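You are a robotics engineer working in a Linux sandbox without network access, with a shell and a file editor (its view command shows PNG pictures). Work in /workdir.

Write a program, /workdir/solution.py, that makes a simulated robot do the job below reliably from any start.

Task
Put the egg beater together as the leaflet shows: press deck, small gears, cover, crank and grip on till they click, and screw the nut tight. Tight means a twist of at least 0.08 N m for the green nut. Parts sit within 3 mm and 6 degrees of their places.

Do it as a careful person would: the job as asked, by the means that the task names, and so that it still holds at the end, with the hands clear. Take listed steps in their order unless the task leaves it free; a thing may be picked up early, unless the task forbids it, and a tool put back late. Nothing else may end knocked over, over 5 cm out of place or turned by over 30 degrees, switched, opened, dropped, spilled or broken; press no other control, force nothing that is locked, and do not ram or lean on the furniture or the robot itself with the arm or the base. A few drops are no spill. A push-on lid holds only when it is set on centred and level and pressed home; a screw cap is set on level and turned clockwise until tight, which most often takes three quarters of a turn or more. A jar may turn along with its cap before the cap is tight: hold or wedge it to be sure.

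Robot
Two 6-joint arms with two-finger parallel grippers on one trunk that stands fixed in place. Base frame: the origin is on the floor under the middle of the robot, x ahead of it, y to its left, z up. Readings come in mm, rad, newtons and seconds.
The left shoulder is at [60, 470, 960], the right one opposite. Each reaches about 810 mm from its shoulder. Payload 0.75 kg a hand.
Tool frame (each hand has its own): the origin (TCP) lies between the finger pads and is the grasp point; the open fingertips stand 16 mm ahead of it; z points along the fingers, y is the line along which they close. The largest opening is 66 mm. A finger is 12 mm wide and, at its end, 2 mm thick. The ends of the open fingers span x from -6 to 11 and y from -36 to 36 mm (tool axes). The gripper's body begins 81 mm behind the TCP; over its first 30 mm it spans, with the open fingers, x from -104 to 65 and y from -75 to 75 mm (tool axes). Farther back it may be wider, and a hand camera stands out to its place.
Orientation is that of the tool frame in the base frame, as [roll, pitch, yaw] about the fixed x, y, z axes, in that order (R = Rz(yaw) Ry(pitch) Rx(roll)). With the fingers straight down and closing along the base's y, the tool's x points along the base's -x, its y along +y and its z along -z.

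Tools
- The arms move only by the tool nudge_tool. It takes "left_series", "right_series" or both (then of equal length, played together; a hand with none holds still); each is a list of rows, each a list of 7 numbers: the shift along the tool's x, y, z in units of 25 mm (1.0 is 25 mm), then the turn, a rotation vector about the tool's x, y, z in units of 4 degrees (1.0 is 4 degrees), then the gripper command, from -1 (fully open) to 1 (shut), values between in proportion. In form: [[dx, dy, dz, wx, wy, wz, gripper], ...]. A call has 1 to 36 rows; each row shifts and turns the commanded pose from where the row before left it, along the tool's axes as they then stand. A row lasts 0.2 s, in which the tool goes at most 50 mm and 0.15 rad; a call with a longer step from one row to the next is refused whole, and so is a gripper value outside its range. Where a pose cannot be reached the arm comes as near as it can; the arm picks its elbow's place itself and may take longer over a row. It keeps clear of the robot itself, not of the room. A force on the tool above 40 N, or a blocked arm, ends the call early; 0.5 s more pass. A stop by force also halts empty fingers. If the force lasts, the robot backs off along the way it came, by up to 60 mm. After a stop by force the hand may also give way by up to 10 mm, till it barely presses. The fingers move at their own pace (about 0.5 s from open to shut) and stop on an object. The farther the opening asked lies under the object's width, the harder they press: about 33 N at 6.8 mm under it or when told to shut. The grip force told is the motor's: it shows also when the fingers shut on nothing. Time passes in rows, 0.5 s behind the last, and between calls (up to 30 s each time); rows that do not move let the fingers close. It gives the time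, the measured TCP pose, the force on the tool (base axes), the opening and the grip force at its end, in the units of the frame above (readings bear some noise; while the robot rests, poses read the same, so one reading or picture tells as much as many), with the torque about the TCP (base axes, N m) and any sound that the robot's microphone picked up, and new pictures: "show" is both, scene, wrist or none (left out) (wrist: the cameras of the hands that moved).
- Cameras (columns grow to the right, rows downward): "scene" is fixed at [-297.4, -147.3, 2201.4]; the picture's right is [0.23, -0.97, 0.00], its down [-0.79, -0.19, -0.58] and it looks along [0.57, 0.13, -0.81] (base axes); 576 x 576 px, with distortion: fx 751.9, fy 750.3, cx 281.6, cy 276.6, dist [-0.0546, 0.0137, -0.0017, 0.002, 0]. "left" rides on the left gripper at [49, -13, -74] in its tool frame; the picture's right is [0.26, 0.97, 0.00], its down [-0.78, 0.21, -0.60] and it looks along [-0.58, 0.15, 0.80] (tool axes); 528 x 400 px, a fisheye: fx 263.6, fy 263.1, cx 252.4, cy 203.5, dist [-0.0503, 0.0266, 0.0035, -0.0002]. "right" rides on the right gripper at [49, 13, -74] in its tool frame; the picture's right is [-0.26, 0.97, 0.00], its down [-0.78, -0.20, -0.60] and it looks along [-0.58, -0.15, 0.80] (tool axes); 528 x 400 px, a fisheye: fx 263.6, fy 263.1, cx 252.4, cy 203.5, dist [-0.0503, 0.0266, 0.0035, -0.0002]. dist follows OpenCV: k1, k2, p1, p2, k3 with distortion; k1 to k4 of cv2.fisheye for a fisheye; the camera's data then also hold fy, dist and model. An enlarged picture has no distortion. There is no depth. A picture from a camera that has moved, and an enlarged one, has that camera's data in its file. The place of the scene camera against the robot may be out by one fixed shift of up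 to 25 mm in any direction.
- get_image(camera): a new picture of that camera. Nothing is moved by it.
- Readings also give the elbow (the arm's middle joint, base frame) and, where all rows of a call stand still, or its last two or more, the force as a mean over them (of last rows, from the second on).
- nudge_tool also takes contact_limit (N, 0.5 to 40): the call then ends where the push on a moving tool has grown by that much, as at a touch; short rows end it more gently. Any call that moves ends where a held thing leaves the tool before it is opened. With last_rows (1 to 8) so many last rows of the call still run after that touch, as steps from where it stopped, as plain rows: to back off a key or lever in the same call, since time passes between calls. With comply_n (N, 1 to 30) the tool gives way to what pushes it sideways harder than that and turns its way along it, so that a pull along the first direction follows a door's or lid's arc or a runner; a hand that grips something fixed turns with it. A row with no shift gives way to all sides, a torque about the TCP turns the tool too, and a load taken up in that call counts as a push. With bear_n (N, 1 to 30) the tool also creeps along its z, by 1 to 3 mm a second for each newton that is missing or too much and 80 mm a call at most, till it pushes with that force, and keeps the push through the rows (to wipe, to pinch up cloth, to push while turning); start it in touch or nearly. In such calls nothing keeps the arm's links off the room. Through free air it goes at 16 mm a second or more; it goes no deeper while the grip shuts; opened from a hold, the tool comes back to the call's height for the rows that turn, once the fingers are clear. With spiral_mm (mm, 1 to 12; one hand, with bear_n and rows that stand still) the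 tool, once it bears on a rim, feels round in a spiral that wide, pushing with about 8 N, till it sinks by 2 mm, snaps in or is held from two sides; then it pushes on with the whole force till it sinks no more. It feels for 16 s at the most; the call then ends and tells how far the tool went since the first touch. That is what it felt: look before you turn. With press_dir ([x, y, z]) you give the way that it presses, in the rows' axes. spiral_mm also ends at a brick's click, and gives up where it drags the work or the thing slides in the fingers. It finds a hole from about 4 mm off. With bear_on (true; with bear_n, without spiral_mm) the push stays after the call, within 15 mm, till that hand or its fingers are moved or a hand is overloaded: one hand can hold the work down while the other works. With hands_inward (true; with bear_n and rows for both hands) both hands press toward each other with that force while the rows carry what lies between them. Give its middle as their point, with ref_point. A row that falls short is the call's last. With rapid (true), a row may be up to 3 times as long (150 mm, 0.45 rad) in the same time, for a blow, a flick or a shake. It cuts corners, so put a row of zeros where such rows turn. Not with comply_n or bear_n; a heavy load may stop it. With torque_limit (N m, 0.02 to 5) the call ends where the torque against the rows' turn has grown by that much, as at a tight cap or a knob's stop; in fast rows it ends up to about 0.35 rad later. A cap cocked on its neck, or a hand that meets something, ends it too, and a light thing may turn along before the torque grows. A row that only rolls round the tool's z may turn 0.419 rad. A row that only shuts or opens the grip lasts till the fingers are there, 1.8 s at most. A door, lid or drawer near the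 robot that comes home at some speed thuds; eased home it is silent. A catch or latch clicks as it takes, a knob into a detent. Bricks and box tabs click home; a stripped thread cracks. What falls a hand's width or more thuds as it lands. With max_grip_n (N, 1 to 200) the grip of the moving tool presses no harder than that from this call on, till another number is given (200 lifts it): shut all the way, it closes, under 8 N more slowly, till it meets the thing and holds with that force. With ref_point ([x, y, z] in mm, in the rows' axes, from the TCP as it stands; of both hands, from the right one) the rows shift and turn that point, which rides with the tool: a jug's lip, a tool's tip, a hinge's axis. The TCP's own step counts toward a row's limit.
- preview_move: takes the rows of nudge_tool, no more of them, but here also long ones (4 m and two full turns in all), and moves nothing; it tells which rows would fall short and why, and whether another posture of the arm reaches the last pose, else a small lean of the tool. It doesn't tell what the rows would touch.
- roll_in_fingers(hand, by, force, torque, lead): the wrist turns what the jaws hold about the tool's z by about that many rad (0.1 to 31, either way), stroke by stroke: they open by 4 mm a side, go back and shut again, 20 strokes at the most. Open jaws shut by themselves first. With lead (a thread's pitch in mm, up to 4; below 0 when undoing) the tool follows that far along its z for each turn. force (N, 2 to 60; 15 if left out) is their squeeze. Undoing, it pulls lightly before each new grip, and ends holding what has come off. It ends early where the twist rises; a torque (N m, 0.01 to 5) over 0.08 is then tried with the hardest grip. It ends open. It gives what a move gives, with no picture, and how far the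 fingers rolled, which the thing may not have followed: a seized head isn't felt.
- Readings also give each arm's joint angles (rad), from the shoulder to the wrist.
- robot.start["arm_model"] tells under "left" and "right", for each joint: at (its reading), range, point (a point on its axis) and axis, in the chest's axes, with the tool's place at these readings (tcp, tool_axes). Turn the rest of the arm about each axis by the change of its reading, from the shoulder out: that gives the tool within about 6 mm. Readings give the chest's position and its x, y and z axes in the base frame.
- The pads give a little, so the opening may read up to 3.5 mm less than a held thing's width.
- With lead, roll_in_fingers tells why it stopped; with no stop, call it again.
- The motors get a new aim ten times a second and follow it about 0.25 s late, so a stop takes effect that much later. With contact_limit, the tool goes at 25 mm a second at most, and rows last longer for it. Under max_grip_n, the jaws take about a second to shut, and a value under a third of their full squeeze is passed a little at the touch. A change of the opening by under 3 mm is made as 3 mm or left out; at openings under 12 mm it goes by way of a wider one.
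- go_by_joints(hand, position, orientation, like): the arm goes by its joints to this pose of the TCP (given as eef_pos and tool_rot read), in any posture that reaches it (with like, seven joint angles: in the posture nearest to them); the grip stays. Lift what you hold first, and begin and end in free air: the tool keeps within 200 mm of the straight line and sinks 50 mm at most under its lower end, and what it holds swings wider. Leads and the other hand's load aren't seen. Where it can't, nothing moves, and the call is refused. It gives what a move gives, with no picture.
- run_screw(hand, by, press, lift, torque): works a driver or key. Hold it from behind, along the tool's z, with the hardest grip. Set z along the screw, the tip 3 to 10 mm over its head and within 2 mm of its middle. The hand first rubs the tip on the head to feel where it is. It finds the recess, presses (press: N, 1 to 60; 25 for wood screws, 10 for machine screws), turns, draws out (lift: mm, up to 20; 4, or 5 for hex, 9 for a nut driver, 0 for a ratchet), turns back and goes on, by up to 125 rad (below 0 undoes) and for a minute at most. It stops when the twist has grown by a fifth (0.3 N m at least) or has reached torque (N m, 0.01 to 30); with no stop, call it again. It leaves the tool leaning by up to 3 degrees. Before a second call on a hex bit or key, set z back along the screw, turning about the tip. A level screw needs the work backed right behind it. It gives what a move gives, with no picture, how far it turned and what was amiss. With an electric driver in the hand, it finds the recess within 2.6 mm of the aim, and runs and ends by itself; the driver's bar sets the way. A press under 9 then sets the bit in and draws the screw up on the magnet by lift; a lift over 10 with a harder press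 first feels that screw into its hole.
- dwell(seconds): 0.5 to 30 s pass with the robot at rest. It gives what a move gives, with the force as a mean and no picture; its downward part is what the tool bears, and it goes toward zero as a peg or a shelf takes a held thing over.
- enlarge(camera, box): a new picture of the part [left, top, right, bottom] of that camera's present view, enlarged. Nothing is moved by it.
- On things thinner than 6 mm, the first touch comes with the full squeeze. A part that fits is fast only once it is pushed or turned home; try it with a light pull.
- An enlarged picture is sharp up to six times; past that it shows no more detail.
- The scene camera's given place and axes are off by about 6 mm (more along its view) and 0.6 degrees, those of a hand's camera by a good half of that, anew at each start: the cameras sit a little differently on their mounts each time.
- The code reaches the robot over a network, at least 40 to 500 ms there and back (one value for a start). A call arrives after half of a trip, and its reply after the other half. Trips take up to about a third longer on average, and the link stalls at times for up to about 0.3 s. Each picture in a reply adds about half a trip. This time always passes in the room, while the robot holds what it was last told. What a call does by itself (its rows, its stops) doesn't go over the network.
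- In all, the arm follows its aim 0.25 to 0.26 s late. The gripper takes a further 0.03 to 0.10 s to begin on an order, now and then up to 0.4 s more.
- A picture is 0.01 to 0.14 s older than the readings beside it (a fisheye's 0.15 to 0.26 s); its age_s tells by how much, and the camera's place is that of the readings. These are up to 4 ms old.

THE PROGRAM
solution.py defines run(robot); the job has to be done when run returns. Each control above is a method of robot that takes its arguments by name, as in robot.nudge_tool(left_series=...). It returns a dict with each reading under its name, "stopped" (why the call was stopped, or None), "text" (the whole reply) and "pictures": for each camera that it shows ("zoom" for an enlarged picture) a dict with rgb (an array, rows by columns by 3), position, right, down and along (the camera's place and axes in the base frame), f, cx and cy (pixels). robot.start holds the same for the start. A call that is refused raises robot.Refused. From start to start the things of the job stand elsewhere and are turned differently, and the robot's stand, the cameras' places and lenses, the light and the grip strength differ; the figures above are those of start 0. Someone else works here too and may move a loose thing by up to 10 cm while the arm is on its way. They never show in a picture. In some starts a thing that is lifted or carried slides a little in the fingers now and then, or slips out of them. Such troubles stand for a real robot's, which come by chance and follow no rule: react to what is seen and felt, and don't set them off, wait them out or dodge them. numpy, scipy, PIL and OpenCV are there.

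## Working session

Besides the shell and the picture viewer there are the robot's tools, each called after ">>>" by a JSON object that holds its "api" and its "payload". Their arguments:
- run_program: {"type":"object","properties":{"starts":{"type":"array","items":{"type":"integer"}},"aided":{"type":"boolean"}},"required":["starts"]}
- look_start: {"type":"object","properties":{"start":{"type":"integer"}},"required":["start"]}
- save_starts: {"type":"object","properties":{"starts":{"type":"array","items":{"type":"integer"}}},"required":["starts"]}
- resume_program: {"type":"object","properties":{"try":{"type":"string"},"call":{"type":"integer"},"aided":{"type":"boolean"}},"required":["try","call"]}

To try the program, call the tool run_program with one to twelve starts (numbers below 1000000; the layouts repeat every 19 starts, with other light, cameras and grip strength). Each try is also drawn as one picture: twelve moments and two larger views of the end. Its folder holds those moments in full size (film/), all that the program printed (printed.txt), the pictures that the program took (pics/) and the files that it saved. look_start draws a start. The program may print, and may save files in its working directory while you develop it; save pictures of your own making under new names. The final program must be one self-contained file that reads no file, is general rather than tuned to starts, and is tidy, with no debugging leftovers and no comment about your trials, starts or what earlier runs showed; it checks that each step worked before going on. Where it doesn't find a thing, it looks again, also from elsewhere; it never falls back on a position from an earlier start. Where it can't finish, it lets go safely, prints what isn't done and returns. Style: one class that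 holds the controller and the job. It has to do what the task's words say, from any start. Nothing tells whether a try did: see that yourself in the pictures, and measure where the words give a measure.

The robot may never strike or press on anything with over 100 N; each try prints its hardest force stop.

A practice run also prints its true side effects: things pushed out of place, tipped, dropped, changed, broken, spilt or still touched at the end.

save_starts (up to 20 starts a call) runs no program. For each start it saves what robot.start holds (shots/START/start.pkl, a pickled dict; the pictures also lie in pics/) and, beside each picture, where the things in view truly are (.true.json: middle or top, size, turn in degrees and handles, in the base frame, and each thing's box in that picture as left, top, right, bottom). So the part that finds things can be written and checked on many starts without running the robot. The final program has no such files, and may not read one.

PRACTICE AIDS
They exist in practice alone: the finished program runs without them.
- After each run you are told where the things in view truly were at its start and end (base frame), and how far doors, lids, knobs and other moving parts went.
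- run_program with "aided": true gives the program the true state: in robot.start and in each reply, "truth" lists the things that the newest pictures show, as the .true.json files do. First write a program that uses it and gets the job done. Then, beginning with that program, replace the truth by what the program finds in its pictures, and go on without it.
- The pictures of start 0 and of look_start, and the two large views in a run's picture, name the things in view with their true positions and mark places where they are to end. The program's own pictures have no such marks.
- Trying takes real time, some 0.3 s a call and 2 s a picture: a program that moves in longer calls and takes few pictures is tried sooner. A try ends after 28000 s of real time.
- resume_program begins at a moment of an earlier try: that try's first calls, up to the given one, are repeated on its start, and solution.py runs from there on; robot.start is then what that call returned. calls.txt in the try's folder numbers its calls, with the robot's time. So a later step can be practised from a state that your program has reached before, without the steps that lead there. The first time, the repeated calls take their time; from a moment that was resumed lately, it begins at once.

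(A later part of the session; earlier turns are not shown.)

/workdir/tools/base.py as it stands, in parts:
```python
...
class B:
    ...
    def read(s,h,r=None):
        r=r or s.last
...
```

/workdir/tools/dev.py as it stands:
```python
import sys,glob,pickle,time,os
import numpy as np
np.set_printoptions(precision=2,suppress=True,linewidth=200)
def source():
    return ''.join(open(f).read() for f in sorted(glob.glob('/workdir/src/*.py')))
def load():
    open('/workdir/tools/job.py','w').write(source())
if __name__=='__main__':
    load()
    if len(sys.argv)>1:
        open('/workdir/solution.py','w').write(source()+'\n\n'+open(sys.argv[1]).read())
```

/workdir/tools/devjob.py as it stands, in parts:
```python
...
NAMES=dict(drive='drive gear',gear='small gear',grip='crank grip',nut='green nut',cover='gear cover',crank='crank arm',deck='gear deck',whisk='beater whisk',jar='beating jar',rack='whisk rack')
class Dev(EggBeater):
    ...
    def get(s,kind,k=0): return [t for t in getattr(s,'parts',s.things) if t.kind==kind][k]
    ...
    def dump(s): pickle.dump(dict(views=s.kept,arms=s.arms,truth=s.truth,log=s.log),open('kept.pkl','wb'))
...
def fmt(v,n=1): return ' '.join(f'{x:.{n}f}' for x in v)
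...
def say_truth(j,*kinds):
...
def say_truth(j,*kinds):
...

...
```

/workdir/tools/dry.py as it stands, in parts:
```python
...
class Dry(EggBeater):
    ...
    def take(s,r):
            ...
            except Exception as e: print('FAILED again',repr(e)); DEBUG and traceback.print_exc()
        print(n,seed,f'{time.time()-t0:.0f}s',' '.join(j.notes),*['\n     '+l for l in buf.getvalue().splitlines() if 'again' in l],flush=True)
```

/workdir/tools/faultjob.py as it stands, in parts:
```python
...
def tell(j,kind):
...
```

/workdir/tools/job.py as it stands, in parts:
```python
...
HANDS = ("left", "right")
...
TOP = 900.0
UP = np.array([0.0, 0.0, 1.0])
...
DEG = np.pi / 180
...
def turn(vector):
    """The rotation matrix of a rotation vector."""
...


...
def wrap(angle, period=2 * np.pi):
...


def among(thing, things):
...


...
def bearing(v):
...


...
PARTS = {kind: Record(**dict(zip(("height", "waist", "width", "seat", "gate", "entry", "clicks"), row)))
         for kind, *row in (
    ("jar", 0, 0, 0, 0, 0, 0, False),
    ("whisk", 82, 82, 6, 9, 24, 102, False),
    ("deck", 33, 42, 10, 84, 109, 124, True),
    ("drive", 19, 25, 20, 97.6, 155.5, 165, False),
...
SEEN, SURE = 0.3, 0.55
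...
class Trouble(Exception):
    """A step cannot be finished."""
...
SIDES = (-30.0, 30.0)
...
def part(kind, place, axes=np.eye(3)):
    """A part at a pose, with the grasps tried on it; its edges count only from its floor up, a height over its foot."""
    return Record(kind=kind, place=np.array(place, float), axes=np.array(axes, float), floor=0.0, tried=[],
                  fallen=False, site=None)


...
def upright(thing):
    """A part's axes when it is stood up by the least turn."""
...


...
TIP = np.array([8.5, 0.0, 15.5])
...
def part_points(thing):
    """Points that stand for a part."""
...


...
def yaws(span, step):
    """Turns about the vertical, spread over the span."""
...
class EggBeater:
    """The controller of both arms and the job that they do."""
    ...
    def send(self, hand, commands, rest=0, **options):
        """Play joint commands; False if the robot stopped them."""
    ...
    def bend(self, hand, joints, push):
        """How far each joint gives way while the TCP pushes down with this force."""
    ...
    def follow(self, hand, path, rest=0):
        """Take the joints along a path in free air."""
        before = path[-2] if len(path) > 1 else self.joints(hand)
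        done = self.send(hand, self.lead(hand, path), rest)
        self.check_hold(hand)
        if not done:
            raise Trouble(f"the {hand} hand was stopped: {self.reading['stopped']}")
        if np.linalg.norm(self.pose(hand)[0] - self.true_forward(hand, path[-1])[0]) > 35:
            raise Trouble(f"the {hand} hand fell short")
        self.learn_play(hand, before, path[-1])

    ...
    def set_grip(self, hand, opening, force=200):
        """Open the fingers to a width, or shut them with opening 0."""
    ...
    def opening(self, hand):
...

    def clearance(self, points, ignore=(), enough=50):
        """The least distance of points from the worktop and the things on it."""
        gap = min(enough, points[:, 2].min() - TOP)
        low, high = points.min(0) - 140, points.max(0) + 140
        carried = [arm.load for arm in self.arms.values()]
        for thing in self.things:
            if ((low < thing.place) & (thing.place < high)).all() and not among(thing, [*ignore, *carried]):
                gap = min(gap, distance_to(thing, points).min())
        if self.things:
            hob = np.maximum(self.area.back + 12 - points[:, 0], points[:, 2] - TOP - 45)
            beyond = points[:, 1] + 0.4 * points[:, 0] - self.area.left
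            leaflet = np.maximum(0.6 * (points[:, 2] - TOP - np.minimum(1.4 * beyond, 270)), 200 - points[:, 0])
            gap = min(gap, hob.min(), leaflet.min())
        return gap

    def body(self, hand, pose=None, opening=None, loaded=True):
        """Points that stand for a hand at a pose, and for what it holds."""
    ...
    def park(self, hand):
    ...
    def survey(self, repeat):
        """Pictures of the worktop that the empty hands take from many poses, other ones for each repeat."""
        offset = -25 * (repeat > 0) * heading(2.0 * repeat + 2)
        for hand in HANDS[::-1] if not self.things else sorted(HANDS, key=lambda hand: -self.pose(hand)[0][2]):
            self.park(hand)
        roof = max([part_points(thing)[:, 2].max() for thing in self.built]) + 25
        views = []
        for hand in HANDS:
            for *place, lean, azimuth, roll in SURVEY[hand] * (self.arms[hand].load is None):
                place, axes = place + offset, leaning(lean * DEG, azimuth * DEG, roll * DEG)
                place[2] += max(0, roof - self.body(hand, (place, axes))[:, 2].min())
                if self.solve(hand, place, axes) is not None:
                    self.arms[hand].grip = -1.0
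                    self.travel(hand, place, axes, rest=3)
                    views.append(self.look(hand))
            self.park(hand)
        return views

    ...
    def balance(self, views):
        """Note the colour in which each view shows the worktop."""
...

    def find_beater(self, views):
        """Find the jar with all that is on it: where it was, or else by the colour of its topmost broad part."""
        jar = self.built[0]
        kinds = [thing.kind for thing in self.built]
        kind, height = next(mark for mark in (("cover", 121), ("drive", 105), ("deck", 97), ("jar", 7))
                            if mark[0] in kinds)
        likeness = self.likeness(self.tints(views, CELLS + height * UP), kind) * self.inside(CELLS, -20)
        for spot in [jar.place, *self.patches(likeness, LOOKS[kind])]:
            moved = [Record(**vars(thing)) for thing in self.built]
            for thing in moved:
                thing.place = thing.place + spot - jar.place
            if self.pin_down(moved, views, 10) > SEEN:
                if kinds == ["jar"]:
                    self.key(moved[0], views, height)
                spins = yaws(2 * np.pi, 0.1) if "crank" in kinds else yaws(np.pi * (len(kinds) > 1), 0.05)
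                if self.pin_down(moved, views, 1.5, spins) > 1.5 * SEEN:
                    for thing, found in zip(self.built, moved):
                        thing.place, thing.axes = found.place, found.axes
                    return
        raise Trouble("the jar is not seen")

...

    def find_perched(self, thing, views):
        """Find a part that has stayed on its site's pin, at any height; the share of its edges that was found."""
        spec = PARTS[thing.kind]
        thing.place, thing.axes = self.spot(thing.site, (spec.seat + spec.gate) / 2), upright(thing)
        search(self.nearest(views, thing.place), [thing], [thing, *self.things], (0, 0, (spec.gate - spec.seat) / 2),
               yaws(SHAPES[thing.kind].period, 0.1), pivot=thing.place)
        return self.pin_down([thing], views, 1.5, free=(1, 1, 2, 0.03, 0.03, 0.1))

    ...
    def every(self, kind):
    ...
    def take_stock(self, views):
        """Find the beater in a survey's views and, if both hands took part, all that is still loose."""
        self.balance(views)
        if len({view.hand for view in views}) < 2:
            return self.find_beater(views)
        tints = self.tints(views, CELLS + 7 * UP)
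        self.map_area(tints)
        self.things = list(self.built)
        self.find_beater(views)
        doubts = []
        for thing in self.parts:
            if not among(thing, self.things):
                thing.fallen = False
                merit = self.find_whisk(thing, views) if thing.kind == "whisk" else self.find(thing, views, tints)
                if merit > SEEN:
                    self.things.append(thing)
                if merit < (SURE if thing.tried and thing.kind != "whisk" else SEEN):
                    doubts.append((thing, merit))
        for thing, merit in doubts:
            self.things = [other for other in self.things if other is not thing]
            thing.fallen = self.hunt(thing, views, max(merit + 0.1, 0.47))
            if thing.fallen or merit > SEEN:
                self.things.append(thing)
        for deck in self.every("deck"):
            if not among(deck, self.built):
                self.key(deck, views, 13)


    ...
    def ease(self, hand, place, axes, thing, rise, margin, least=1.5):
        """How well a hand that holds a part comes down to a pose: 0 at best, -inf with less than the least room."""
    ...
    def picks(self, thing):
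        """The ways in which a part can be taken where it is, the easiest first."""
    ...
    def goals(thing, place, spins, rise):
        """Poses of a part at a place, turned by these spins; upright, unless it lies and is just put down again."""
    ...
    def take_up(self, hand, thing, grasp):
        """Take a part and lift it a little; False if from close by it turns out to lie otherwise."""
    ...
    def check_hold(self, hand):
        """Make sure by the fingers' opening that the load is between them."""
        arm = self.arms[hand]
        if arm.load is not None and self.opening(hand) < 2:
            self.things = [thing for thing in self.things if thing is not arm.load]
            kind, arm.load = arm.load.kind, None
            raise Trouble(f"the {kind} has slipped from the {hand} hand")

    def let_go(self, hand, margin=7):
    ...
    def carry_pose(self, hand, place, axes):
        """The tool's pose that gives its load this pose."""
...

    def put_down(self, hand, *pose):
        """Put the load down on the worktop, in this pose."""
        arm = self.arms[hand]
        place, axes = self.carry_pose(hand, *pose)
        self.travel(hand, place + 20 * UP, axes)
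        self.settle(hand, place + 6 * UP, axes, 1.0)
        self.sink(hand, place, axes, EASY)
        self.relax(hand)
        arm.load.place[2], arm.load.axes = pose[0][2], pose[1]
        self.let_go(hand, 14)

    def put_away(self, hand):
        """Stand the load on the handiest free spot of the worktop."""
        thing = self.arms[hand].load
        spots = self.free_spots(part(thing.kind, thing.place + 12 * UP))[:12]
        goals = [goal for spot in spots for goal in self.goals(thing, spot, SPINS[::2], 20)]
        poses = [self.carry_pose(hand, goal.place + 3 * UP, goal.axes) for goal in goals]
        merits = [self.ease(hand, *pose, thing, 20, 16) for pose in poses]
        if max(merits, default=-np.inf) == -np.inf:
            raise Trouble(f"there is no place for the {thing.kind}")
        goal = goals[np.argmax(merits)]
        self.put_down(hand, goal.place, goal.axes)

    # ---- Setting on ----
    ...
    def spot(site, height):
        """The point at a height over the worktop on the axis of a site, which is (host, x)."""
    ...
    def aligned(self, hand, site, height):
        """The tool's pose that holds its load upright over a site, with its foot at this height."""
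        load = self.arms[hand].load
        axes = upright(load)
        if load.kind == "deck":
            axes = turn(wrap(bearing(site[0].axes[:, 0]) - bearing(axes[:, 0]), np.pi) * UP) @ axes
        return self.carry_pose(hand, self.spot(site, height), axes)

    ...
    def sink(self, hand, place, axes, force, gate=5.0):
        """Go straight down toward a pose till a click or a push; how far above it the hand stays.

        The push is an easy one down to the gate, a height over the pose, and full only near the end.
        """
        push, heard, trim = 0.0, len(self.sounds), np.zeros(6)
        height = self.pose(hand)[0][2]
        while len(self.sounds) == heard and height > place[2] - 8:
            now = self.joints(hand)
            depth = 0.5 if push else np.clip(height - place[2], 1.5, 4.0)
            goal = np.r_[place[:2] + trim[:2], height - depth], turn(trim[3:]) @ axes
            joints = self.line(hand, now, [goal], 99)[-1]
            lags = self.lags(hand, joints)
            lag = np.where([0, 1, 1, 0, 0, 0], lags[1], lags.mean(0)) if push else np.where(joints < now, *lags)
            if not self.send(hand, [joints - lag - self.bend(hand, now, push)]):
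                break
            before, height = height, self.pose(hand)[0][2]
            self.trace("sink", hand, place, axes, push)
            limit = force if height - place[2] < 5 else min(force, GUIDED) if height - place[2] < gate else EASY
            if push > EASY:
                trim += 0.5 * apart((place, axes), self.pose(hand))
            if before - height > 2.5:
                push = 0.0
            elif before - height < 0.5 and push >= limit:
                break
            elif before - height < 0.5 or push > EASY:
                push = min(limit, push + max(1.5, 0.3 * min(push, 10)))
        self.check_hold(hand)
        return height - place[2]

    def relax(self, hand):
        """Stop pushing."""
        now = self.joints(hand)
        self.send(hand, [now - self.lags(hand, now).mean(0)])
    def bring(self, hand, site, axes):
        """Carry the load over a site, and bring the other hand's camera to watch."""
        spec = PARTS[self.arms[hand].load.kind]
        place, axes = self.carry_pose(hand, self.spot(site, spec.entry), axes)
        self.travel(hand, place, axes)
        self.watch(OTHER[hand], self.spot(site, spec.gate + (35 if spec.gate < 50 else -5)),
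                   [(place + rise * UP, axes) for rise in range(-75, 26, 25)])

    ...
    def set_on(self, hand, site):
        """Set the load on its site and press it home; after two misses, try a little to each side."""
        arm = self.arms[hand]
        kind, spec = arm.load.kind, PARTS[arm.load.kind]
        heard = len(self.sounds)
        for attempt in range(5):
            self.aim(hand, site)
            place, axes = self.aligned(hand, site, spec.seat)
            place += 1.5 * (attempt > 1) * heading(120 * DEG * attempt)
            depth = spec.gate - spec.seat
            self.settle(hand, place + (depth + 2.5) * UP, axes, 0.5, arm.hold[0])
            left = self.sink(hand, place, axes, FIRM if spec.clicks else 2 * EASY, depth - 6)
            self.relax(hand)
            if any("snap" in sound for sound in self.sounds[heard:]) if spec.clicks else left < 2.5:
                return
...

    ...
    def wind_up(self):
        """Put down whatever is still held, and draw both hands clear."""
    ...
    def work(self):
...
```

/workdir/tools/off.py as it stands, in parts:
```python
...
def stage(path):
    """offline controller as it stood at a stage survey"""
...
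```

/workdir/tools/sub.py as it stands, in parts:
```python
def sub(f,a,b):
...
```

```bash
cd /workdir; export OMP_NUM_THREADS=1
cat > tools/perchbench.py <<'E'
from off import *
EggBeater.show=lambda *a:None
for n in sys.argv[1:]:
  for f in sorted(glob.glob(f'/workdir/runs/028_start{n}/stage*.pkl')):
    j=stage(f)
    if len({v.hand for v in j.views})<2: continue
    for t in j.parts: vars(t).setdefault('fallen',False); vars(t).setdefault('site',None)
    def site_of(t,ghost):
        jar,deck,crank=[j.every(k)[0] for k in('jar','deck','crank')]
        if t.kind=='whisk': c=[(jar,x) for x in SIDES]
        elif t.kind=='gear': c=[(w,0) for w in j.every('whisk')]
        else: return {'deck':(jar,0),'grip':(crank,50)}.get(t.kind,(deck,0))
        ref=[b for b in j.built if b.kind==t.kind]
        if not ghost: return min(c,key=lambda s:np.linalg.norm((j.spot(s,0)-t.place)[:2]))
        return max(c,key=lambda s:min([np.linalg.norm((j.spot(s,0)-b.place)[:2]) for b in ref],default=0))
    last=j.built[-1]; out=f.split('/')[-2][-7:]+' '+f[-8:-4]
    # ghost: next part
    j.balance(j.views); j.things=list(j.built); j.find_beater(j.views)
    order=['whisk','deck','drive','gear','cover','crank','grip','nut']
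    nxt=[t for k in order for t in j.every(k) if not among(t,j.built)]
    if nxt:
        g=part(nxt[0].kind,nxt[0].place); g.site=site_of(g,True); t0=time.time(); m=j.find_perched(g,j.views)
        out+=f'  ghost {g.kind:6s}{m:.2f} z{g.place[2]-TOP-PARTS[g.kind].seat:5.1f} ({time.time()-t0:.1f}s)'
    else: out+=' '*36
    j.built=j.built[:-1]; j.things=list(j.built); true=last.place.copy()
    try: j.find_beater(j.views)
    except Trouble as e: out+=' !'+str(e)
    g=part(last.kind,last.place); g.site=site_of(g,False); m=j.find_perched(g,j.views)
    out+=f'  true {g.kind:6s}{m:.2f} d {fmt(g.place-true)} yaw {wrap(bearing(g.axes[:,0])-bearing(last.axes[:,0]))/DEG:.0f} tilt {np.arccos(g.axes[2,2])/DEG:.1f}'
    print(out,flush=True)
E
cd tools; (python3 perchbench.py 5 8 > /tmp/pb1.txt 2>&1 &) ; python3 perchbench.py 16 18 > /tmp/pb2.txt 2>&1; sleep 5; cat /tmp/pb1.txt /tmp/pb2.txt
```

```text
_start5 0192  ghost whisk 0.09 z -1.4 (0.3s)  true whisk 0.61 d -0.7 -0.6 -0.5 yaw 59 tilt 1.0
_start5 0306  ghost deck  0.29 z  5.1 (0.8s)  true whisk 0.52 d -1.0 0.6 -0.5 yaw 63 tilt 0.7
_start5 0425  ghost drive 0.32 z 49.6 (0.2s)  true deck  0.78 d -0.1 0.1 0.1 yaw -106 tilt 0.4
_start5 0541  ghost gear  0.22 z 20.1 (0.2s)  true drive 0.72 d -0.5 0.4 0.3 yaw -25 tilt 0.6
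_start5 0656  ghost gear  0.30 z  9.8 (0.1s)  true gear  0.67 d -0.0 0.3 -0.4 yaw 8 tilt 0.3
_start5 0767  ghost cover 0.29 z 10.9 (0.3s)  true gear  0.71 d -0.2 -0.3 -0.2 yaw -30 tilt 0.7
_start5 0882  ghost crank 0.35 z 17.4 (1.6s) !the jar is not seen  true cover 0.86 d 0.1 0.5 -0.6 yaw -16 tilt 0.4
_start5 1001  ghost grip  0.37 z 10.7 (0.1s)  true crank 0.82 d 0.3 0.3 -1.2 yaw -0 tilt 0.5
_start5 1113  ghost nut   0.30 z  5.6 (0.3s)  true grip  0.64 d -0.3 -2.4 -0.7 yaw -51 tilt 1.5
_start5 1214                                      true nut   0.69 d -0.2 1.3 -0.2 yaw -31 tilt 0.2
_start8 0159  ghost whisk 0.12 z 14.4 (0.4s)  true whisk 0.53 d -0.7 -0.9 -0.2 yaw -67 tilt 1.1
_start8 0268  ghost deck  0.37 z  2.3 (1.3s)  true whisk 0.53 d -0.5 0.5 -1.0 yaw -119 tilt 0.3
_start8 0382  ghost drive 0.19 z 53.5 (0.1s)  true deck  0.76 d 0.1 0.3 -0.6 yaw -120 tilt 0.1
_start8 0511  ghost gear  0.21 z 18.5 (0.2s)  true drive 0.68 d 0.1 1.2 -0.1 yaw 3 tilt 0.9
_start8 0627  ghost gear  0.26 z  3.2 (0.1s)  true gear  0.67 d 0.4 -0.6 0.1 yaw -30 tilt 0.4
_start8 0744  ghost cover 0.21 z  1.4 (0.2s)  true gear  0.68 d 0.4 -0.0 0.5 yaw -17 tilt 1.0
_start8 0856  ghost crank 0.22 z  1.3 (1.6s) !the jar is not seen  true cover 0.82 d 0.3 0.4 -0.4 yaw 0 tilt 0.3
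_start8 0967  ghost grip  0.34 z  3.5 (0.1s)  true crank 0.81 d -0.4 -0.1 -0.7 yaw -0 tilt 0.2
_start8 1099  ghost nut   0.19 z  5.6 (0.2s)  true grip  0.56 d 0.6 -1.5 0.6 yaw -48 tilt 3.1
_start8 1206                                      true nut   0.70 d 0.5 1.4 -1.3 yaw -35 tilt 0.7
start16 0156  ghost whisk 0.11 z  4.9 (0.2s)  true whisk 0.60 d -0.6 -1.1 1.0 yaw 63 tilt 0.7
start16 0265  ghost deck  0.30 z  3.2 (0.7s)  true whisk 0.49 d 0.4 -0.3 -0.1 yaw 54 tilt 0.3
start16 0377  ghost drive 0.28 z 40.4 (0.2s)  true deck  0.69 d 0.3 -0.1 -0.1 yaw -50 tilt 0.3
start16 0493  ghost gear  0.22 z  5.0 (0.2s)  true drive 0.68 d -0.2 0.5 0.7 yaw 4 tilt 1.4
start16 0602  ghost gear  0.30 z  4.6 (0.1s)  true gear  0.47 d -2.3 2.2 2.7 yaw -6 tilt 0.1
start16 0718  ghost cover 0.33 z 36.4 (0.3s)  true gear  0.63 d 0.0 0.1 0.5 yaw -19 tilt 0.1
start16 0825  ghost crank 0.33 z 21.9 (2.1s) !the jar is not seen  true cover 0.84 d 0.2 0.1 0.1 yaw 4 tilt 0.2
start16 0961  ghost grip  0.32 z  1.5 (0.1s)  true crank 0.79 d 0.2 0.3 -0.2 yaw 1 tilt 0.9
start16 1071  ghost nut   0.23 z  0.8 (0.3s)  true grip  0.64 d 0.2 -2.5 0.3 yaw -51 tilt 1.2
start16 1231  ghost nut   0.28 z  2.6 (0.3s)  true grip  0.57 d -0.1 -2.4 0.3 yaw -50 tilt 1.1
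start16 1338                                      true nut   0.71 d -0.2 0.8 -0.2 yaw -28 tilt 0.8
start18 0161  ghost whisk 0.17 z -1.2 (0.4s)  true whisk 0.56 d 0.3 -0.8 0.9 yaw 64 tilt 0.4
start18 0270  ghost deck  0.34 z  3.9 (1.1s)  true whisk 0.53 d 0.3 0.6 0.4 yaw 57 tilt 1.1
start18 0388  ghost drive 0.31 z 57.8 (0.2s)  true deck  0.81 d 0.0 -0.1 0.0 yaw -1 tilt 0.3
start18 0517  ghost gear  0.26 z  0.3 (0.2s)  true drive 0.69 d 0.0 -0.1 0.3 yaw 1 tilt 1.1
start18 0586  ghost gear  0.25 z  1.6 (0.2s)  true drive 0.65 d -0.0 -0.2 0.6 yaw 7 tilt 0.8
start18 0697  ghost gear  0.21 z -0.5 (0.3s)  true gear  0.62 d 0.5 0.3 -0.2 yaw -27 tilt 0.6
start18 0832  ghost cover 0.24 z 29.2 (0.2s)  true gear  0.56 d 0.4 -0.4 0.2 yaw -15 tilt 0.6
start18 0947  ghost crank 0.28 z 16.4 (1.3s) !the jar is not seen  true cover 0.82 d -0.2 0.1 0.2 yaw 30 tilt 0.5
start18 1063  ghost grip  0.35 z  7.6 (0.1s)  true crank 0.86 d -0.3 0.3 -0.6 yaw 1 tilt 0.6
start18 1174  ghost nut   0.28 z  2.2 (0.2s)  true grip  0.64 d 1.0 -1.4 -0.7 yaw -40 tilt 2.6
start18 1276                                      true nut   0.65 d -0.0 0.7 -0.5 yaw 5 tilt 0.2
```

```bash
cd /workdir; export OMP_NUM_THREADS=1
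cat > /tmp/p7.py <<'E'
import sys; sys.path.insert(0,'/workdir/tools')
from sub import sub
sub('a_shapes.py','''    """A part at a pose, with the grasps tried on it; its edges count only from its floor up, a height over its foot."""
''','''    """A part at a pose, with the grasps tried on it and the site that it has been brought to.

    Its edges count only from its floor up, a height over its foot.
    """
''')
sub('c_find.py','''    def find_beater(self, views):
        """Find the jar with all that is on it: where it was, or else by the colour of its topmost broad part."""
        jar = self.built[0]
        kinds = [thing.kind for thing in self.built]
''','''    def find_beater(self, views, beater):
        """Find the jar with all that is on it: where it was, or else by the colour of its topmost broad part."""
        jar = beater[0]
        kinds = [thing.kind for thing in beater]
''')
sub('c_find.py','''            moved = [Record(**vars(thing)) for thing in self.built]''','''            moved = [Record(**vars(thing)) for thing in beater]''')
sub('c_find.py','''                spins = yaws(2 * np.pi, 0.1) if "crank" in kinds else yaws(np.pi * (len(kinds) > 1), 0.05)
''','''                keyed = len(kinds) > 1 and kind != "cover"
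                spins = yaws(2 * np.pi, 0.1) if "crank" in kinds else yaws(np.pi * keyed, 0.05)
''')
sub('c_find.py','''zip(self.built, moved)''','''zip(beater, moved)''')
sub('c_find.py','''    def find_perched(self, thing, views):''','''    def perch(self, thing):
        """Take a part to have slid down its site's pin, without going home."""
        thing.place, thing.axes = self.spot(thing.site, PARTS[thing.kind].seat + 2), upright(thing)
        return thing

    def find_perched(self, thing, views):''')
sub('c_find.py','''            return self.find_beater(views)
''','''            return self.find_beater(views, self.built)
''')
sub('c_find.py','''        self.find_beater(views)
        doubts = []
''','''        brought = [thing for thing in self.parts if thing.site and not among(thing, self.built)]
        try:
            self.find_beater(views, self.built)
        except Trouble:
            self.find_beater(views, self.built + [self.perch(thing) for thing in brought])
        for thing in brought:
            thing.fallen = self.find_perched(thing, views) > 1.5 * SEEN
            if thing.fallen:
                self.things.append(thing)
        doubts = []
''')
sub('c_cal.py','''        roof = max([part_points(thing)[:, 2].max() for thing in self.built]) + 25
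''','''        standing = [thing for thing in self.built + self.things if not self.is_carried(thing)]
        roof = max(part_points(thing)[:, 2].max() for thing in standing) + 25
''')
sub('b_plan.py','''    def clearance(self, points, ignore=(), enough=50):''','''    def is_carried(self, thing):
        return any(arm.load is thing for arm in self.arms.values())

    def clearance(self, points, ignore=(), enough=50):''')
sub('b_plan.py','''        carried = [arm.load for arm in self.arms.values()]
        for thing in self.things:
            if ((low < thing.place) & (thing.place < high)).all() and not among(thing, [*ignore, *carried]):
''','''        for thing in self.things:
            near = ((low < thing.place) & (thing.place < high)).all()
            if near and not among(thing, ignore) and not self.is_carried(thing):
''')
sub('e_hand.py','''        """Make sure by the fingers' opening that the load is between them."""
        arm = self.arms[hand]
        if arm.load is not None and self.opening(hand) < 2:
            self.things = [thing for thing in self.things if thing is not arm.load]
            kind, arm.load = arm.load.kind, None
            raise Trouble(f"the {kind} has slipped from the {hand} hand")
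''','''        """Make sure by the fingers' opening that they hold the load, and not nothing or the pin under it."""
        arm = self.arms[hand]
        if arm.load is None:
            return
        thing, spec = arm.load, PARTS[arm.load.kind]
        at_pin = thing.site is not None and thing.place[2] < TOP + spec.gate + 10
        if self.opening(hand) < max(2, at_pin * (spec.width - 8)):
            arm.load = None
            if thing.site:
                self.perch(thing)
            else:
                self.things = [other for other in self.things if other is not thing]
            self.relax(hand)
            self.set_grip(hand, spec.width + 7)
            raise Trouble(f"the {thing.kind} has slipped from the {hand} hand")
''')
sub('e_hand.py','''    def put_down(self, hand, *pose):
        """Put the load down on the worktop, in this pose."""
        arm = self.arms[hand]
        place, axes = self.carry_pose(hand, *pose)
''','''    def landing(self, hand, place, axes, slant):
        """As carry_pose, but with the load at a slant, and as much higher as keeps it and the hand off the worktop."""
        pose = self.carry_pose(hand, place, turn(slant * self.carry_pose(hand, place, axes)[1][:, 1]) @ axes)
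        return pose[0] + max(TOP - self.body(hand, pose)[:, 2].min(), 0) * UP, pose[1]

    def put_down(self, hand, *pose, slant=0.0):
        """Put the load down on the worktop, to rest in this pose."""
        arm = self.arms[hand]
        place, axes = self.landing(hand, *pose, slant)
''')
sub('e_hand.py','''        """Stand the load on the handiest free spot of the worktop."""''','''        """Stand the load on the handiest free spot of the worktop; at a slant, if it is held too much askew."""''')
sub('e_hand.py','''        poses = [self.carry_pose(hand, goal.place + 3 * UP, goal.axes) for goal in goals]
        merits = [self.ease(hand, *pose, thing, 20, 16) for pose in poses]
        if max(merits, default=-np.inf) == -np.inf:
            raise Trouble(f"there is no place for the {thing.kind}")
        goal = goals[np.argmax(merits)]
        self.put_down(hand, goal.place, goal.axes)
''','''        for slant in np.array([0, 15, -15, 30, -30]) * DEG:
            poses = [self.landing(hand, goal.place, goal.axes, slant) for goal in goals]
            merits = [self.ease(hand, place + 3 * UP, axes, thing, 20, 16) for place, axes in poses]
            if max(merits, default=-np.inf) > -np.inf:
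                goal = goals[np.argmax(merits)]
                return self.put_down(hand, goal.place, goal.axes, slant=slant)
        raise Trouble(f"there is no place for the {thing.kind}")
''')
sub('e_hand.py','''            if not self.send(hand, [joints - lag - self.bend(hand, now, push)]):
                break
''','''            done = self.send(hand, [joints - lag - self.bend(hand, now, push)])
            if not self.has_clicked(heard):
                self.check_hold(hand)
            if not done:
                break
''')
sub('e_hand.py','''        self.check_hold(hand)
        return height - place[2]
''','''        return height - place[2]

    def has_clicked(self, since):
        return any("snap" in sound for sound in self.sounds[since:])
''')
sub('e_hand.py','''if any("snap" in sound for sound in self.sounds[heard:]) if spec.clicks''','''if self.has_clicked(heard) if spec.clicks''')
sub('e_hand.py','''        spec = PARTS[self.arms[hand].load.kind]
        place, axes = self.carry_pose(hand, self.spot(site, spec.entry), axes)
''','''        load = self.arms[hand].load
        load.site, spec = site, PARTS[load.kind]
        place, axes = self.carry_pose(hand, self.spot(site, spec.entry), axes)
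''')
E
python3 /tmp/p7.py; python3 tools/dev.py; grep -n "find_beater" tools/*.py | grep -v "final_v\|job.py"
cd tools; python3 - <<'E'
s=open('perchbench.py').read()
s=s.replace("j.find_beater(j.views)\n    order","j.find_beater(j.views,j.built)\n    order")
a=s.index("    j.built=j.built[:-1]")
s=s[:a]+'''    j.built=j.built[:-1]; j.things=list(j.built); true=last.place.copy(); last.site=site_of(last,False); last.floor=0; y0=bearing(j.built[0].axes[:,0])
    if last.kind not in sys.argv[1].split(','): continue
    j.take_stock(j.views); g=last
    out+=f'  true {g.kind:6s}{g.fallen} {among(g,j.things)} n {len(j.things)} d {fmt(g.place-true)} jar yaw {wrap(bearing(j.built[0].axes[:,0])-y0)/DEG:.0f} tilt {np.arccos(g.axes[2,2])/DEG:.1f}'
    print(out,flush=True)
'''
s=s.replace("sys.argv[1:]","sys.argv[2:]")
open('perchbench.py','w').write(s)
E
(python3 perchbench.py cover,deck,whisk,gear 5 > /tmp/pb1.txt 2>&1 &) ; python3 perchbench.py cover,crank,nut 16 18 > /tmp/pb2.txt 2>&1; sleep 5; cat /tmp/pb1.txt /tmp/pb2.txt
```

```text
tools/jarbench.py:1:"""find_beater on stage surveys: jarbench.py GLOB [moved]"""
tools/jarbench.py:13:    try: j.find_beater(j.views); e=''
tools/perchbench.py:18:    j.balance(j.views); j.things=list(j.built); j.find_beater(j.views)
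tools/perchbench.py:26:    try: j.find_beater(j.views)
_start5 0192  ghost whisk 0.09 z -1.4 (0.4s)  true whisk True True n 12 d -0.1 -0.6 0.1 jar yaw -0 tilt 0.9
_start5 0306  ghost deck  0.29 z  5.1 (1.4s)  true whisk True True n 12 d -1.5 0.9 0.5 jar yaw -1 tilt 0.4
_start5 0425  ghost drive 0.32 z 49.6 (0.2s)  true deck  True True n 12 d -0.1 0.1 0.1 jar yaw -1 tilt 0.4
_start5 0656  ghost gear  0.30 z  9.8 (0.2s)  true gear  True True n 12 d -0.3 0.3 -0.2 jar yaw -1 tilt 0.3
_start5 0767  ghost cover 0.29 z 10.9 (0.4s)  true gear  True True n 12 d -0.2 -0.1 0.2 jar yaw -0 tilt 0.5
_start5 0882  ghost crank 0.35 z 17.4 (1.9s)  true cover True True n 12 d 0.2 0.4 -0.6 jar yaw 2 tilt 0.3
start16 0825  ghost crank 0.31 z 21.9 (2.2s)  true cover True True n 12 d 0.1 0.1 0.2 jar yaw -3 tilt 0.2
start16 0961  ghost grip  0.32 z  1.5 (0.2s)  true crank True True n 12 d 0.3 0.2 -0.2 jar yaw -5 tilt 0.9
start16 1338                                      true nut   True True n 12 d -0.1 0.7 -0.3 jar yaw -0 tilt 0.4
start18 0947  ghost crank 0.27 z 16.4 (1.2s)  true cover True True n 12 d -0.1 0.1 0.2 jar yaw 0 tilt 0.4
start18 1063  ghost grip  0.35 z  7.6 (0.1s)  true crank True True n 12 d -0.3 0.4 -0.6 jar yaw 4 tilt 0.6
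start18 1276                                      true nut   True True n 12 d -0.0 0.7 -0.5 jar yaw -0 tilt 0.3
```

```bash
cd /workdir/tools; export OMP_NUM_THREADS=1
cat > awaybench.py <<'E'
from dry import *
for n in eval(sys.argv[1]):
  for kind in ('crank','cover','nut'):
    j=Dry(n,0)
    import io,contextlib
    for h in HANDS: j.park(h)
    t=j.get(kind); out=f'{n} {kind}'
    ease,hand,grasp,pose=j.picks(t)[0]; p0,a0=t.place.copy(),t.axes.copy()
    for tilt in (0,-35,-20,20,35):
        t.place,t.axes=p0.copy(),a0.copy(); j.arms[hand].load=None
        with contextlib.redirect_stdout(io.StringIO()):
            j.take_up(hand,t,grasp); j.park(hand)
        a=j.arms[hand]; R=turn([0,tilt*DEG,0]); a.hold=TIP+R@(a.hold[0]-TIP),R@a.hold[1]; j.take(None)
        o=EggBeater.put_down
        def pd(hand,*pose,slant=0):
            global out
            p,ax=j.landing(hand,*pose,slant); low=(p+part_points(part(kind,*a.hold))@ax.T)[:,2].min()-TOP
            out+=f' | {tilt}: slant {slant/DEG:.0f} low {low:.1f} lean {np.arccos(-ax[2,2])/DEG:.0f}'; o(j,hand,*pose,slant=slant)
        j.put_down=pd; t0=time.time()
        try: j.put_away(hand)
        except Trouble as e: out+=f' | {tilt}: {e}'
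        out+=f' {time.time()-t0:.0f}s'
    print(out,flush=True)
E
(python3 dry.py '[1,7]' '[0]' > /tmp/dry1.txt 2>&1 &); python3 awaybench.py '[1,4]'; cat /tmp/dry1.txt
```

```text
1 crank | 0: slant 0 low 0.0 lean 30 1s | -35: slant 0 low 0.0 lean 5 1s | -20: slant 0 low 0.0 lean 10 2s | 20: slant 0 low 0.0 lean 50 2s | 35: slant 0 low 12.1 lean 65 1s
1 cover | 0: slant 0 low 0.0 lean 30 1s | -35: slant 0 low 0.0 lean 5 1s | -20: slant 0 low 0.0 lean 10 1s | 20: slant 0 low 0.0 lean 50 1s | 35: slant 0 low 0.0 lean 65 1s
1 nut | 0: slant 0 low 0.0 lean 30 1s | -35: slant 0 low 0.0 lean 5 1s | -20: slant 0 low 0.0 lean 10 1s | 20: slant 0 low 0.0 lean 50 2s | 35: slant 0 low 10.6 lean 65 1s
4 crank | 0: slant 0 low 0.0 lean 30 2s | -35: slant 0 low 0.0 lean 5 2s | -20: slant 0 low 0.0 lean 10 2s | 20: slant 0 low 0.0 lean 50 2s | 35: slant 0 low 12.1 lean 65 1s
4 cover | 0: slant 0 low 0.0 lean 30 2s | -35: slant 0 low 0.0 lean 5 2s | -20: slant 0 low 0.0 lean 10 2s | 20: slant 0 low 0.0 lean 50 1s | 35: slant 0 low 0.0 lean 65 2s
4 nut | 0: slant 0 low 0.0 lean 30 1s | -35: slant 0 low 0.0 lean 5 1s | -20: slant 0 low 0.0 lean 10 1s | 20: slant 0 low 0.0 lean 50 1s | 35: slant 0 low 10.6 lean 65 1s
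```

```bash
cd /workdir; export OMP_NUM_THREADS=1
cat > /tmp/p8.py <<'E'
import sys; sys.path.insert(0,'/workdir/tools')
from sub import sub
sub('e_hand.py','''        """As carry_pose, but with the load at a slant, and as much higher as keeps it and the hand off the worktop."""
        pose = self.carry_pose(hand, place, turn(slant * self.carry_pose(hand, place, axes)[1][:, 1]) @ axes)
        return pose[0] + max(TOP - self.body(hand, pose)[:, 2].min(), 0) * UP, pose[1]
''','''        """As carry_pose, but with the load at a slant, and so much higher that its lowest edge is on the worktop."""
        axes = turn(slant * self.carry_pose(hand, place, axes)[1][:, 1]) @ axes
        lowest = part_points(part(self.arms[hand].load.kind, place, axes))[:, 2].min()
        return self.carry_pose(hand, place + max(TOP - lowest, 0) * UP, axes)
''')
sub('e_hand.py','[0, 15, -15, 30, -30]','[0, 15, -15, 30, -30, 45, -45]')
E
python3 /tmp/p8.py; python3 tools/dev.py; cd tools; sed -i 's/(0,-35,-20,20,35)/(0,-50,35,55)/' awaybench.py; python3 awaybench.py '[1]'; cat /tmp/dry1.txt
cat > perchjob.py <<'E'
"""dev experiment: each kind of part is let slip once, on or just over its pin"""
from faultjob import *
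class Perchy(Faulty):
    slips=[]
    def send(s,hand,commands,rest=0,**o):
        a=s.arms[hand]
        if a.load is not None and a.load.kind in s.slips and getattr(s,'sinking',0) and a.load.site:
            sp=PARTS[a.load.kind]; h=a.load.place[2]-TOP
            if h<max(sp.gate-8,sp.seat+3) if a.load.kind!='cover' else h<sp.seat+14:
                s.slips=[k for k in s.slips if k!=a.load.kind]; print('SLIP',a.load.kind,'at',round(h,1),'call',s.calls)
                s.sinking=0; s.set_grip(hand,s.opening(hand)+6); s.take(s.robot.dwell(seconds=0.6)); print('   opening after',s.set_grip(hand,0)); s.robot.get_image(camera='scene'); tell(s,a.load.kind)
        return super().send(hand,commands,rest,**o)
    def sink(s,*a,**k):
        s.sinking=1
        try: return super().sink(*a,**k)
        finally: s.sinking=0
    def find_perched(s,t,v):
        m=super().find_perched(t,v); print('PERCHED',t.kind,round(m,2),'over seat',round(t.place[2]-TOP-PARTS[t.kind].seat,1)); return m
def perch_run(robot,**k):
    out=sys.stdout; sys.stdout=open('log.txt','w',buffering=1); j=Perchy(robot); vars(j).update(k)
    try: j.work(); say_truth(j,*NAMES)
    except StopIteration: print('ENDED as planned'); j.wind_up()
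    except Exception: traceback.print_exc(file=sys.stdout)
    finally: j.dump(); sys.stdout.flush(); sys.stdout=out
E
cd ..; cat > solution.py <<'E'
import sys; sys.path.insert(0,'/workdir/tools')
from perchjob import perch_run
def run(robot): perch_run(robot, slips=['whisk','deck','drive','gear','cover','crank','grip','nut'])
E
python3 -c "import solution"
```

```text
1 crank | 0: slant 0 low 0.0 lean 30 2s | -50: slant 15 low 0.0 lean 35 4s | 35: slant 15 low 0.0 lean 50 3s | 55: slant 30 low 0.0 lean 55 5s
1 cover | 0: slant 0 low 0.0 lean 30 1s | -50: slant 0 low 0.0 lean 20 2s | 35: slant 0 low -0.0 lean 65 1s | 55: slant 15 low 0.0 lean 70 2s
1 nut | 0: slant 0 low 0.0 lean 30 1s | -50: slant 0 low 0.0 lean 20 2s | 35: slant 15 low 0.0 lean 50 3s | 55: slant 30 low 0.0 lean 55 4s
1 0 76s whiskL-0 whiskL-0 deckL-1 driveR-1 gearR-1 gearL-1 coverR-1 crankR*-4 crankR-3 gripR-3 nutL-1 twistL55/90
```

>>> {"api": "run_program", "payload": {"starts": [3,10], "aided": true}}

```text
start 3: the program ran to its end; ended at 1805 s after 1233 calls; force stops 0; side effects: none; picture: runs/038_start3/film.png
truly, at the start (base frame, mm): beating jar middle [447.0, 36.0, 946.0], turned 94.0 degrees; beater whisk middle [301.0, 263.0, 968.0], turned -81.0 degrees; beater whisk middle [313.0, 188.0, 968.0], turned -81.0 degrees; drive gear middle [338.0, -313.0, 923.0], turned 174.0 degrees; gear deck middle [433.0, 198.0, 936.0], turned -89.0 degrees; small gear middle [475.0, -356.0, 909.0], turned 21.0 degrees; small gear middle [318.0, -218.0, 909.0], turned 79.0 degrees; gear cover middle [433.0, -180.0, 916.0], turned -28.0 degrees; crank arm middle [299.0, 1.0, 913.0], turned -180.0 degrees; crank grip middle [309.0, -71.0, 910.0], turned -156.0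 degrees; green nut middle [398.0, -286.0, 908.0], turned -70.0 degrees; whisk rack middle [307.0, 226.0, 914.0], turned -81.0 degrees; oven mode dial middle [219.0, -30.0, 796.0], turned to 0.0 degrees (shut 0.0, open 270.0); oven temperature dial middle [219.0, -370.0, 796.0], turned to 0.0 degrees (shut 0.0, open 260.0); leaflet middle [492.0, 479.0, 1033.0], turned -23.0 degrees
truly, at the end (base frame, mm): beating jar middle [444.0, 39.0, 946.0], turned 92.0 degrees; beater whisk middle [445.0, 9.0, 963.0], turned -93.0 degrees; beater whisk middle [442.0, 69.0, 963.0], turned -83.0 degrees; gear deck middle [444.0, 39.0, 1020.0], turned -86.0 degrees; gear cover middle [444.0, 39.0, 1015.0], turned -11.0 degrees; crank arm middle [434.0, 17.0, 1046.0], turned -114.0 degrees; crank grip middle [423.0, -9.0, 1056.0], turned -106.0 degrees; green nut middle [444.0, 39.0, 1053.0], turned -33.0 degrees; whisk rack middle [307.0, 227.0, 914.0], turned -81.0 degrees; leaflet middle [492.0, 479.0, 1033.0], turned -23.0 degrees; oven temperature dial middle [219.0, -370.0, 796.0], turned to 0.0 degrees (shut 0.0, open 260.0)
truly, parts that move: oven mode dial turns from 0 (shut) to 270 (open) degrees: 0 at the start, 0 to 0 on the way, 0 at the end; oven temperature dial turns from 0 (shut) to 260 (open) degrees: 0 at the start, 0 to 0 on the way, 0 at the end; back left burner knob turns from 0 (shut) to 180 (open) degrees: 0 at the start, 0 to 0 on the way, 0 at the end; front left burner knob turns from 0 (shut) to 180 (open) degrees: 0 at the start, 0 to 0 on the way, 0 at the end; oven door turns from 0 (shut) to 88 (open) degrees: -0 at the start, -0 to -0 on the way, -0 at the end

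start 10: the program ran to its end; ended at 2085 s after 1454 calls; force stops 0; side effects: none; picture: runs/038_start10/film.png
truly, at the start (base frame, mm): beating jar middle [468.0, 71.0, 946.0], turned -80.0 degrees; beater whisk middle [339.0, 292.0, 968.0], turned -79.0 degrees; beater whisk middle [353.0, 218.0, 968.0], turned -79.0 degrees; drive gear middle [438.0, -52.0, 923.0], turned 36.0 degrees; gear deck middle [490.0, 241.0, 936.0], turned -80.0 degrees; small gear middle [513.0, -82.0, 909.0], turned -128.0 degrees; small gear middle [356.0, 20.0, 909.0], turned -135.0 degrees; gear cover middle [492.0, -177.0, 916.0], turned 162.0 degrees; crank arm middle [340.0, 116.0, 913.0], turned 40.0 degrees; crank grip middle [374.0, -184.0, 910.0], turned -167.0 degrees; green nut middle [377.0, -307.0, 908.0], turned -141.0 degrees; whisk rack middle [346.0, 255.0, 914.0], turned -79.0 degrees; oven mode dial middle [269.0, 20.0, 796.0], turned to 0.0 degrees (shut 0.0, open 270.0); oven temperature dial middle [269.0, -320.0, 796.0], turned to 0.0 degrees (shut 0.0, open 260.0); leaflet middle [542.0, 524.0, 1033.0], turned -22.0 degrees
truly, at the end (base frame, mm): beating jar middle [459.0, 74.0, 946.0], turned -86.0 degrees; beater whisk middle [461.0, 44.0, 963.0], turned -104.0 degrees; beater whisk middle [457.0, 103.0, 963.0], turned -86.0 degrees; gear deck middle [459.0, 74.0, 1020.0], turned -87.0 degrees; gear cover middle [459.0, 74.0, 1015.0], turned 173.0 degrees; crank arm middle [457.0, 50.0, 1046.0], turned -96.0 degrees; crank grip middle [454.0, 21.0, 1056.0], turned -110.0 degrees; green nut middle [459.0, 74.0, 1053.0], turned -141.0 degrees; whisk rack middle [346.0, 255.0, 914.0], turned -79.0 degrees; oven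 temperature dial middle [269.0, -320.0, 796.0], turned to 0.0 degrees (shut 0.0, open 260.0); leaflet middle [542.0, 524.0, 1033.0], turned -22.0 degrees
truly, parts that move: oven mode dial turns from 0 (shut) to 270 (open) degrees: 0 at the start, 0 to 0 on the way, 0 at the end; oven temperature dial turns from 0 (shut) to 260 (open) degrees: 0 at the start, 0 to 0 on the way, 0 at the end; back left burner knob turns from 0 (shut) to 180 (open) degrees: 0 at the start, 0 to 0 on the way, 0 at the end; front left burner knob turns from 0 (shut) to 180 (open) degrees: 0 at the start, 0 to 0 on the way, 0 at the end; oven door turns from 0 (shut) to 88 (open) degrees: -0 at the start, -0 to -0 on the way, -0 at the end
```

```bash
cd /workdir; for n in 3 10; do echo == $n; grep -E "SLIP|opening after|PERCHED|looking again|DONE|STOPPED|Given|together|Traceback|Error|risen|thud|LANDED" runs/038_start$n/log.txt | cut -c1-170; done; python3 tools/dev.py; python3 tools/final.py; cp solution.py tools/final_v6.py; wc -l solution.py
```

```text
== 3
SLIP whisk at 11.5 call 76
   opening after 4.7
   LANDED whisk {'centre': [450.0, 7.0, 963.0], 'yaw': -91.0, 'tilt': 0, 'foot_top_z': [909.0, 1017.0]}
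   LANDED whisk {'centre': [313.0, 189.0, 968.0], 'yaw': -81.0, 'tilt': 0, 'foot_top_z': [914.0, 1022.0]}
DONE whisk clock 146.9 calls 91
DONE whisk clock 192.7 calls 129
SLIP deck at 97.0 call 156
   opening after 8.5
   LANDED deck {'centre': [447.0, 36.0, 1021.0], 'yaw': -85.0, 'tilt': 0, 'foot_top_z': [985.0, 1057.0]}
DONE deck clock 272.3 calls 197
SLIP drive at 143.9 call 224
   opening after 0.0
   LANDED drive {'centre': [447.0, 37.0, 1021.0], 'yaw': -154.0, 'tilt': 0, 'foot_top_z': [998.0, 1044.0]}
the drive has slipped from the right hand; looking again
PERCHED drive 0.69 over seat 0.1
DONE drive clock 487.8 calls 344
SLIP gear at 108.1 call 375
   opening after 11.9
   LANDED gear {'centre': [451.0, 8.0, 1009.0], 'yaw': 44.0, 'tilt': 1, 'foot_top_z': [999.0, 1018.0]}
   LANDED gear {'centre': [318.0, -218.0, 909.0], 'yaw': 79.0, 'tilt': 0, 'foot_top_z': [900.0, 918.0]}
DONE gear clock 565.3 calls 392
DONE gear clock 632.8 calls 437
SLIP cover at 111.0 call 471
   opening after 14.0
   LANDED cover {'centre': [448.0, 37.0, 1016.0], 'yaw': -8.0, 'tilt': 0, 'foot_top_z': [999.0, 1032.0]}
the cover has slipped from the right hand; looking again
PERCHED cover 0.84 over seat 1.0
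DONE cover clock 858.5 calls 591
SLIP crank at 146.7 call 621
   opening after 4.5
   LANDED crank {'centre': [441.0, 15.0, 1047.0], 'yaw': -110.0, 'tilt': 0, 'foot_top_z': [1033.0, 1060.0]}
the crank has slipped from the right hand; looking again
PERCHED crank 0.79 over seat 0.7
DONE crank clock 1073.0 calls 743
SLIP grip at 147.9 call 771
   opening after 18.9
   LANDED grip {'centre': [431.0, -12.0, 1057.0], 'yaw': -101.0, 'tilt': 0, 'foot_top_z': [1042.0, 1072.0]}
DONE grip clock 1149.7 calls 790
SLIP nut at 151.5 call 816
   opening after 25.0
   LANDED nut {'centre': [449.0, 37.0, 1059.0], 'yaw': -29.0, 'tilt': 0, 'foot_top_z': [1051.0, 1067.0]}
DONE nut clock 1214.7 calls 831
The twist on the nut has risen by 0.29 N m.
The egg beater is together and its nut is tight.
== 10
SLIP whisk at 13.6 call 81
   opening after 4.8
   LANDED whisk {'centre': [473.0, 42.0, 963.0], 'yaw': -100.0, 'tilt': 0, 'foot_top_z': [909.0, 1017.0]}
   LANDED whisk {'centre': [353.0, 217.0, 968.0], 'yaw': -79.0, 'tilt': 0, 'foot_top_z': [914.0, 1022.0]}
DONE whisk clock 170.7 calls 122
DONE whisk clock 217.0 calls 162
SLIP deck at 98.5 call 189
   opening after 8.8
   LANDED deck {'centre': [469.0, 72.0, 1021.0], 'yaw': -80.0, 'tilt': 1, 'foot_top_z': [985.0, 1058.0]}
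the deck is not where it should be; looking again
the deck is not where it should be; looking again
DONE deck clock 464.3 calls 348
SLIP drive at 145.2 call 378
   opening after 0.0
   LANDED drive {'centre': [468.0, 72.0, 1021.0], 'yaw': 35.0, 'tilt': 0, 'foot_top_z': [998.0, 1044.0]}
the drive has slipped from the right hand; looking again
PERCHED drive 0.71 over seat 0.8
DONE drive clock 677.2 calls 500
SLIP gear at 107.5 call 530
   opening after 12.6
   LANDED gear {'centre': [473.0, 42.0, 1008.0], 'yaw': -115.0, 'tilt': 0, 'foot_top_z': [999.0, 1017.0]}
   LANDED gear {'centre': [356.0, 20.0, 909.0], 'yaw': -135.0, 'tilt': 0, 'foot_top_z': [900.0, 918.0]}
DONE gear clock 750.6 calls 547
DONE gear clock 821.1 calls 589
SLIP cover at 109.3 call 635
   opening after 13.9
   LANDED cover {'centre': [468.0, 71.0, 1016.0], 'yaw': 161.0, 'tilt': 0, 'foot_top_z': [999.0, 1032.0]}
the cover has slipped from the right hand; looking again
PERCHED cover 0.85 over seat 0.5
   STOPPED 719 stopped in row 4 (left hand): the held thing left the tool; the commanded pose is now the measured one
the cover has slipped from the left hand; looking again
PERCHED cover 0.87 over seat 0.7
DONE cover clock 1175.1 calls 830
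SLIP crank at 146.8 call 859
   opening after 4.8
   LANDED crank {'centre': [472.0, 48.0, 1047.0], 'yaw': -81.0, 'tilt': 0, 'foot_top_z': [1033.0, 1060.0]}
the crank has slipped from the left hand; looking again
PERCHED crank 0.81 over seat 0.6
DONE crank clock 1384.1 calls 982
SLIP grip at 148.2 call 1012
   opening after 19.0
   LANDED grip {'centre': [467.0, 19.0, 1057.0], 'yaw': -104.0, 'tilt': 1, 'foot_top_z': [1042.0, 1072.0]}
DONE grip clock 1459.0 calls 1027
SLIP nut at 152.4 call 1054
   opening after 24.8
   LANDED nut {'centre': [468.0, 71.0, 1059.0], 'yaw': -122.0, 'tilt': 0, 'foot_top_z': [1051.0, 1067.0]}
DONE nut clock 1524.4 calls 1069
The twist on the nut has risen by 0.47 N m.
The egg beater is together and its nut is tight.
unused local search score
unused local strays total
lines 1973 long []
1973 solution.py
```

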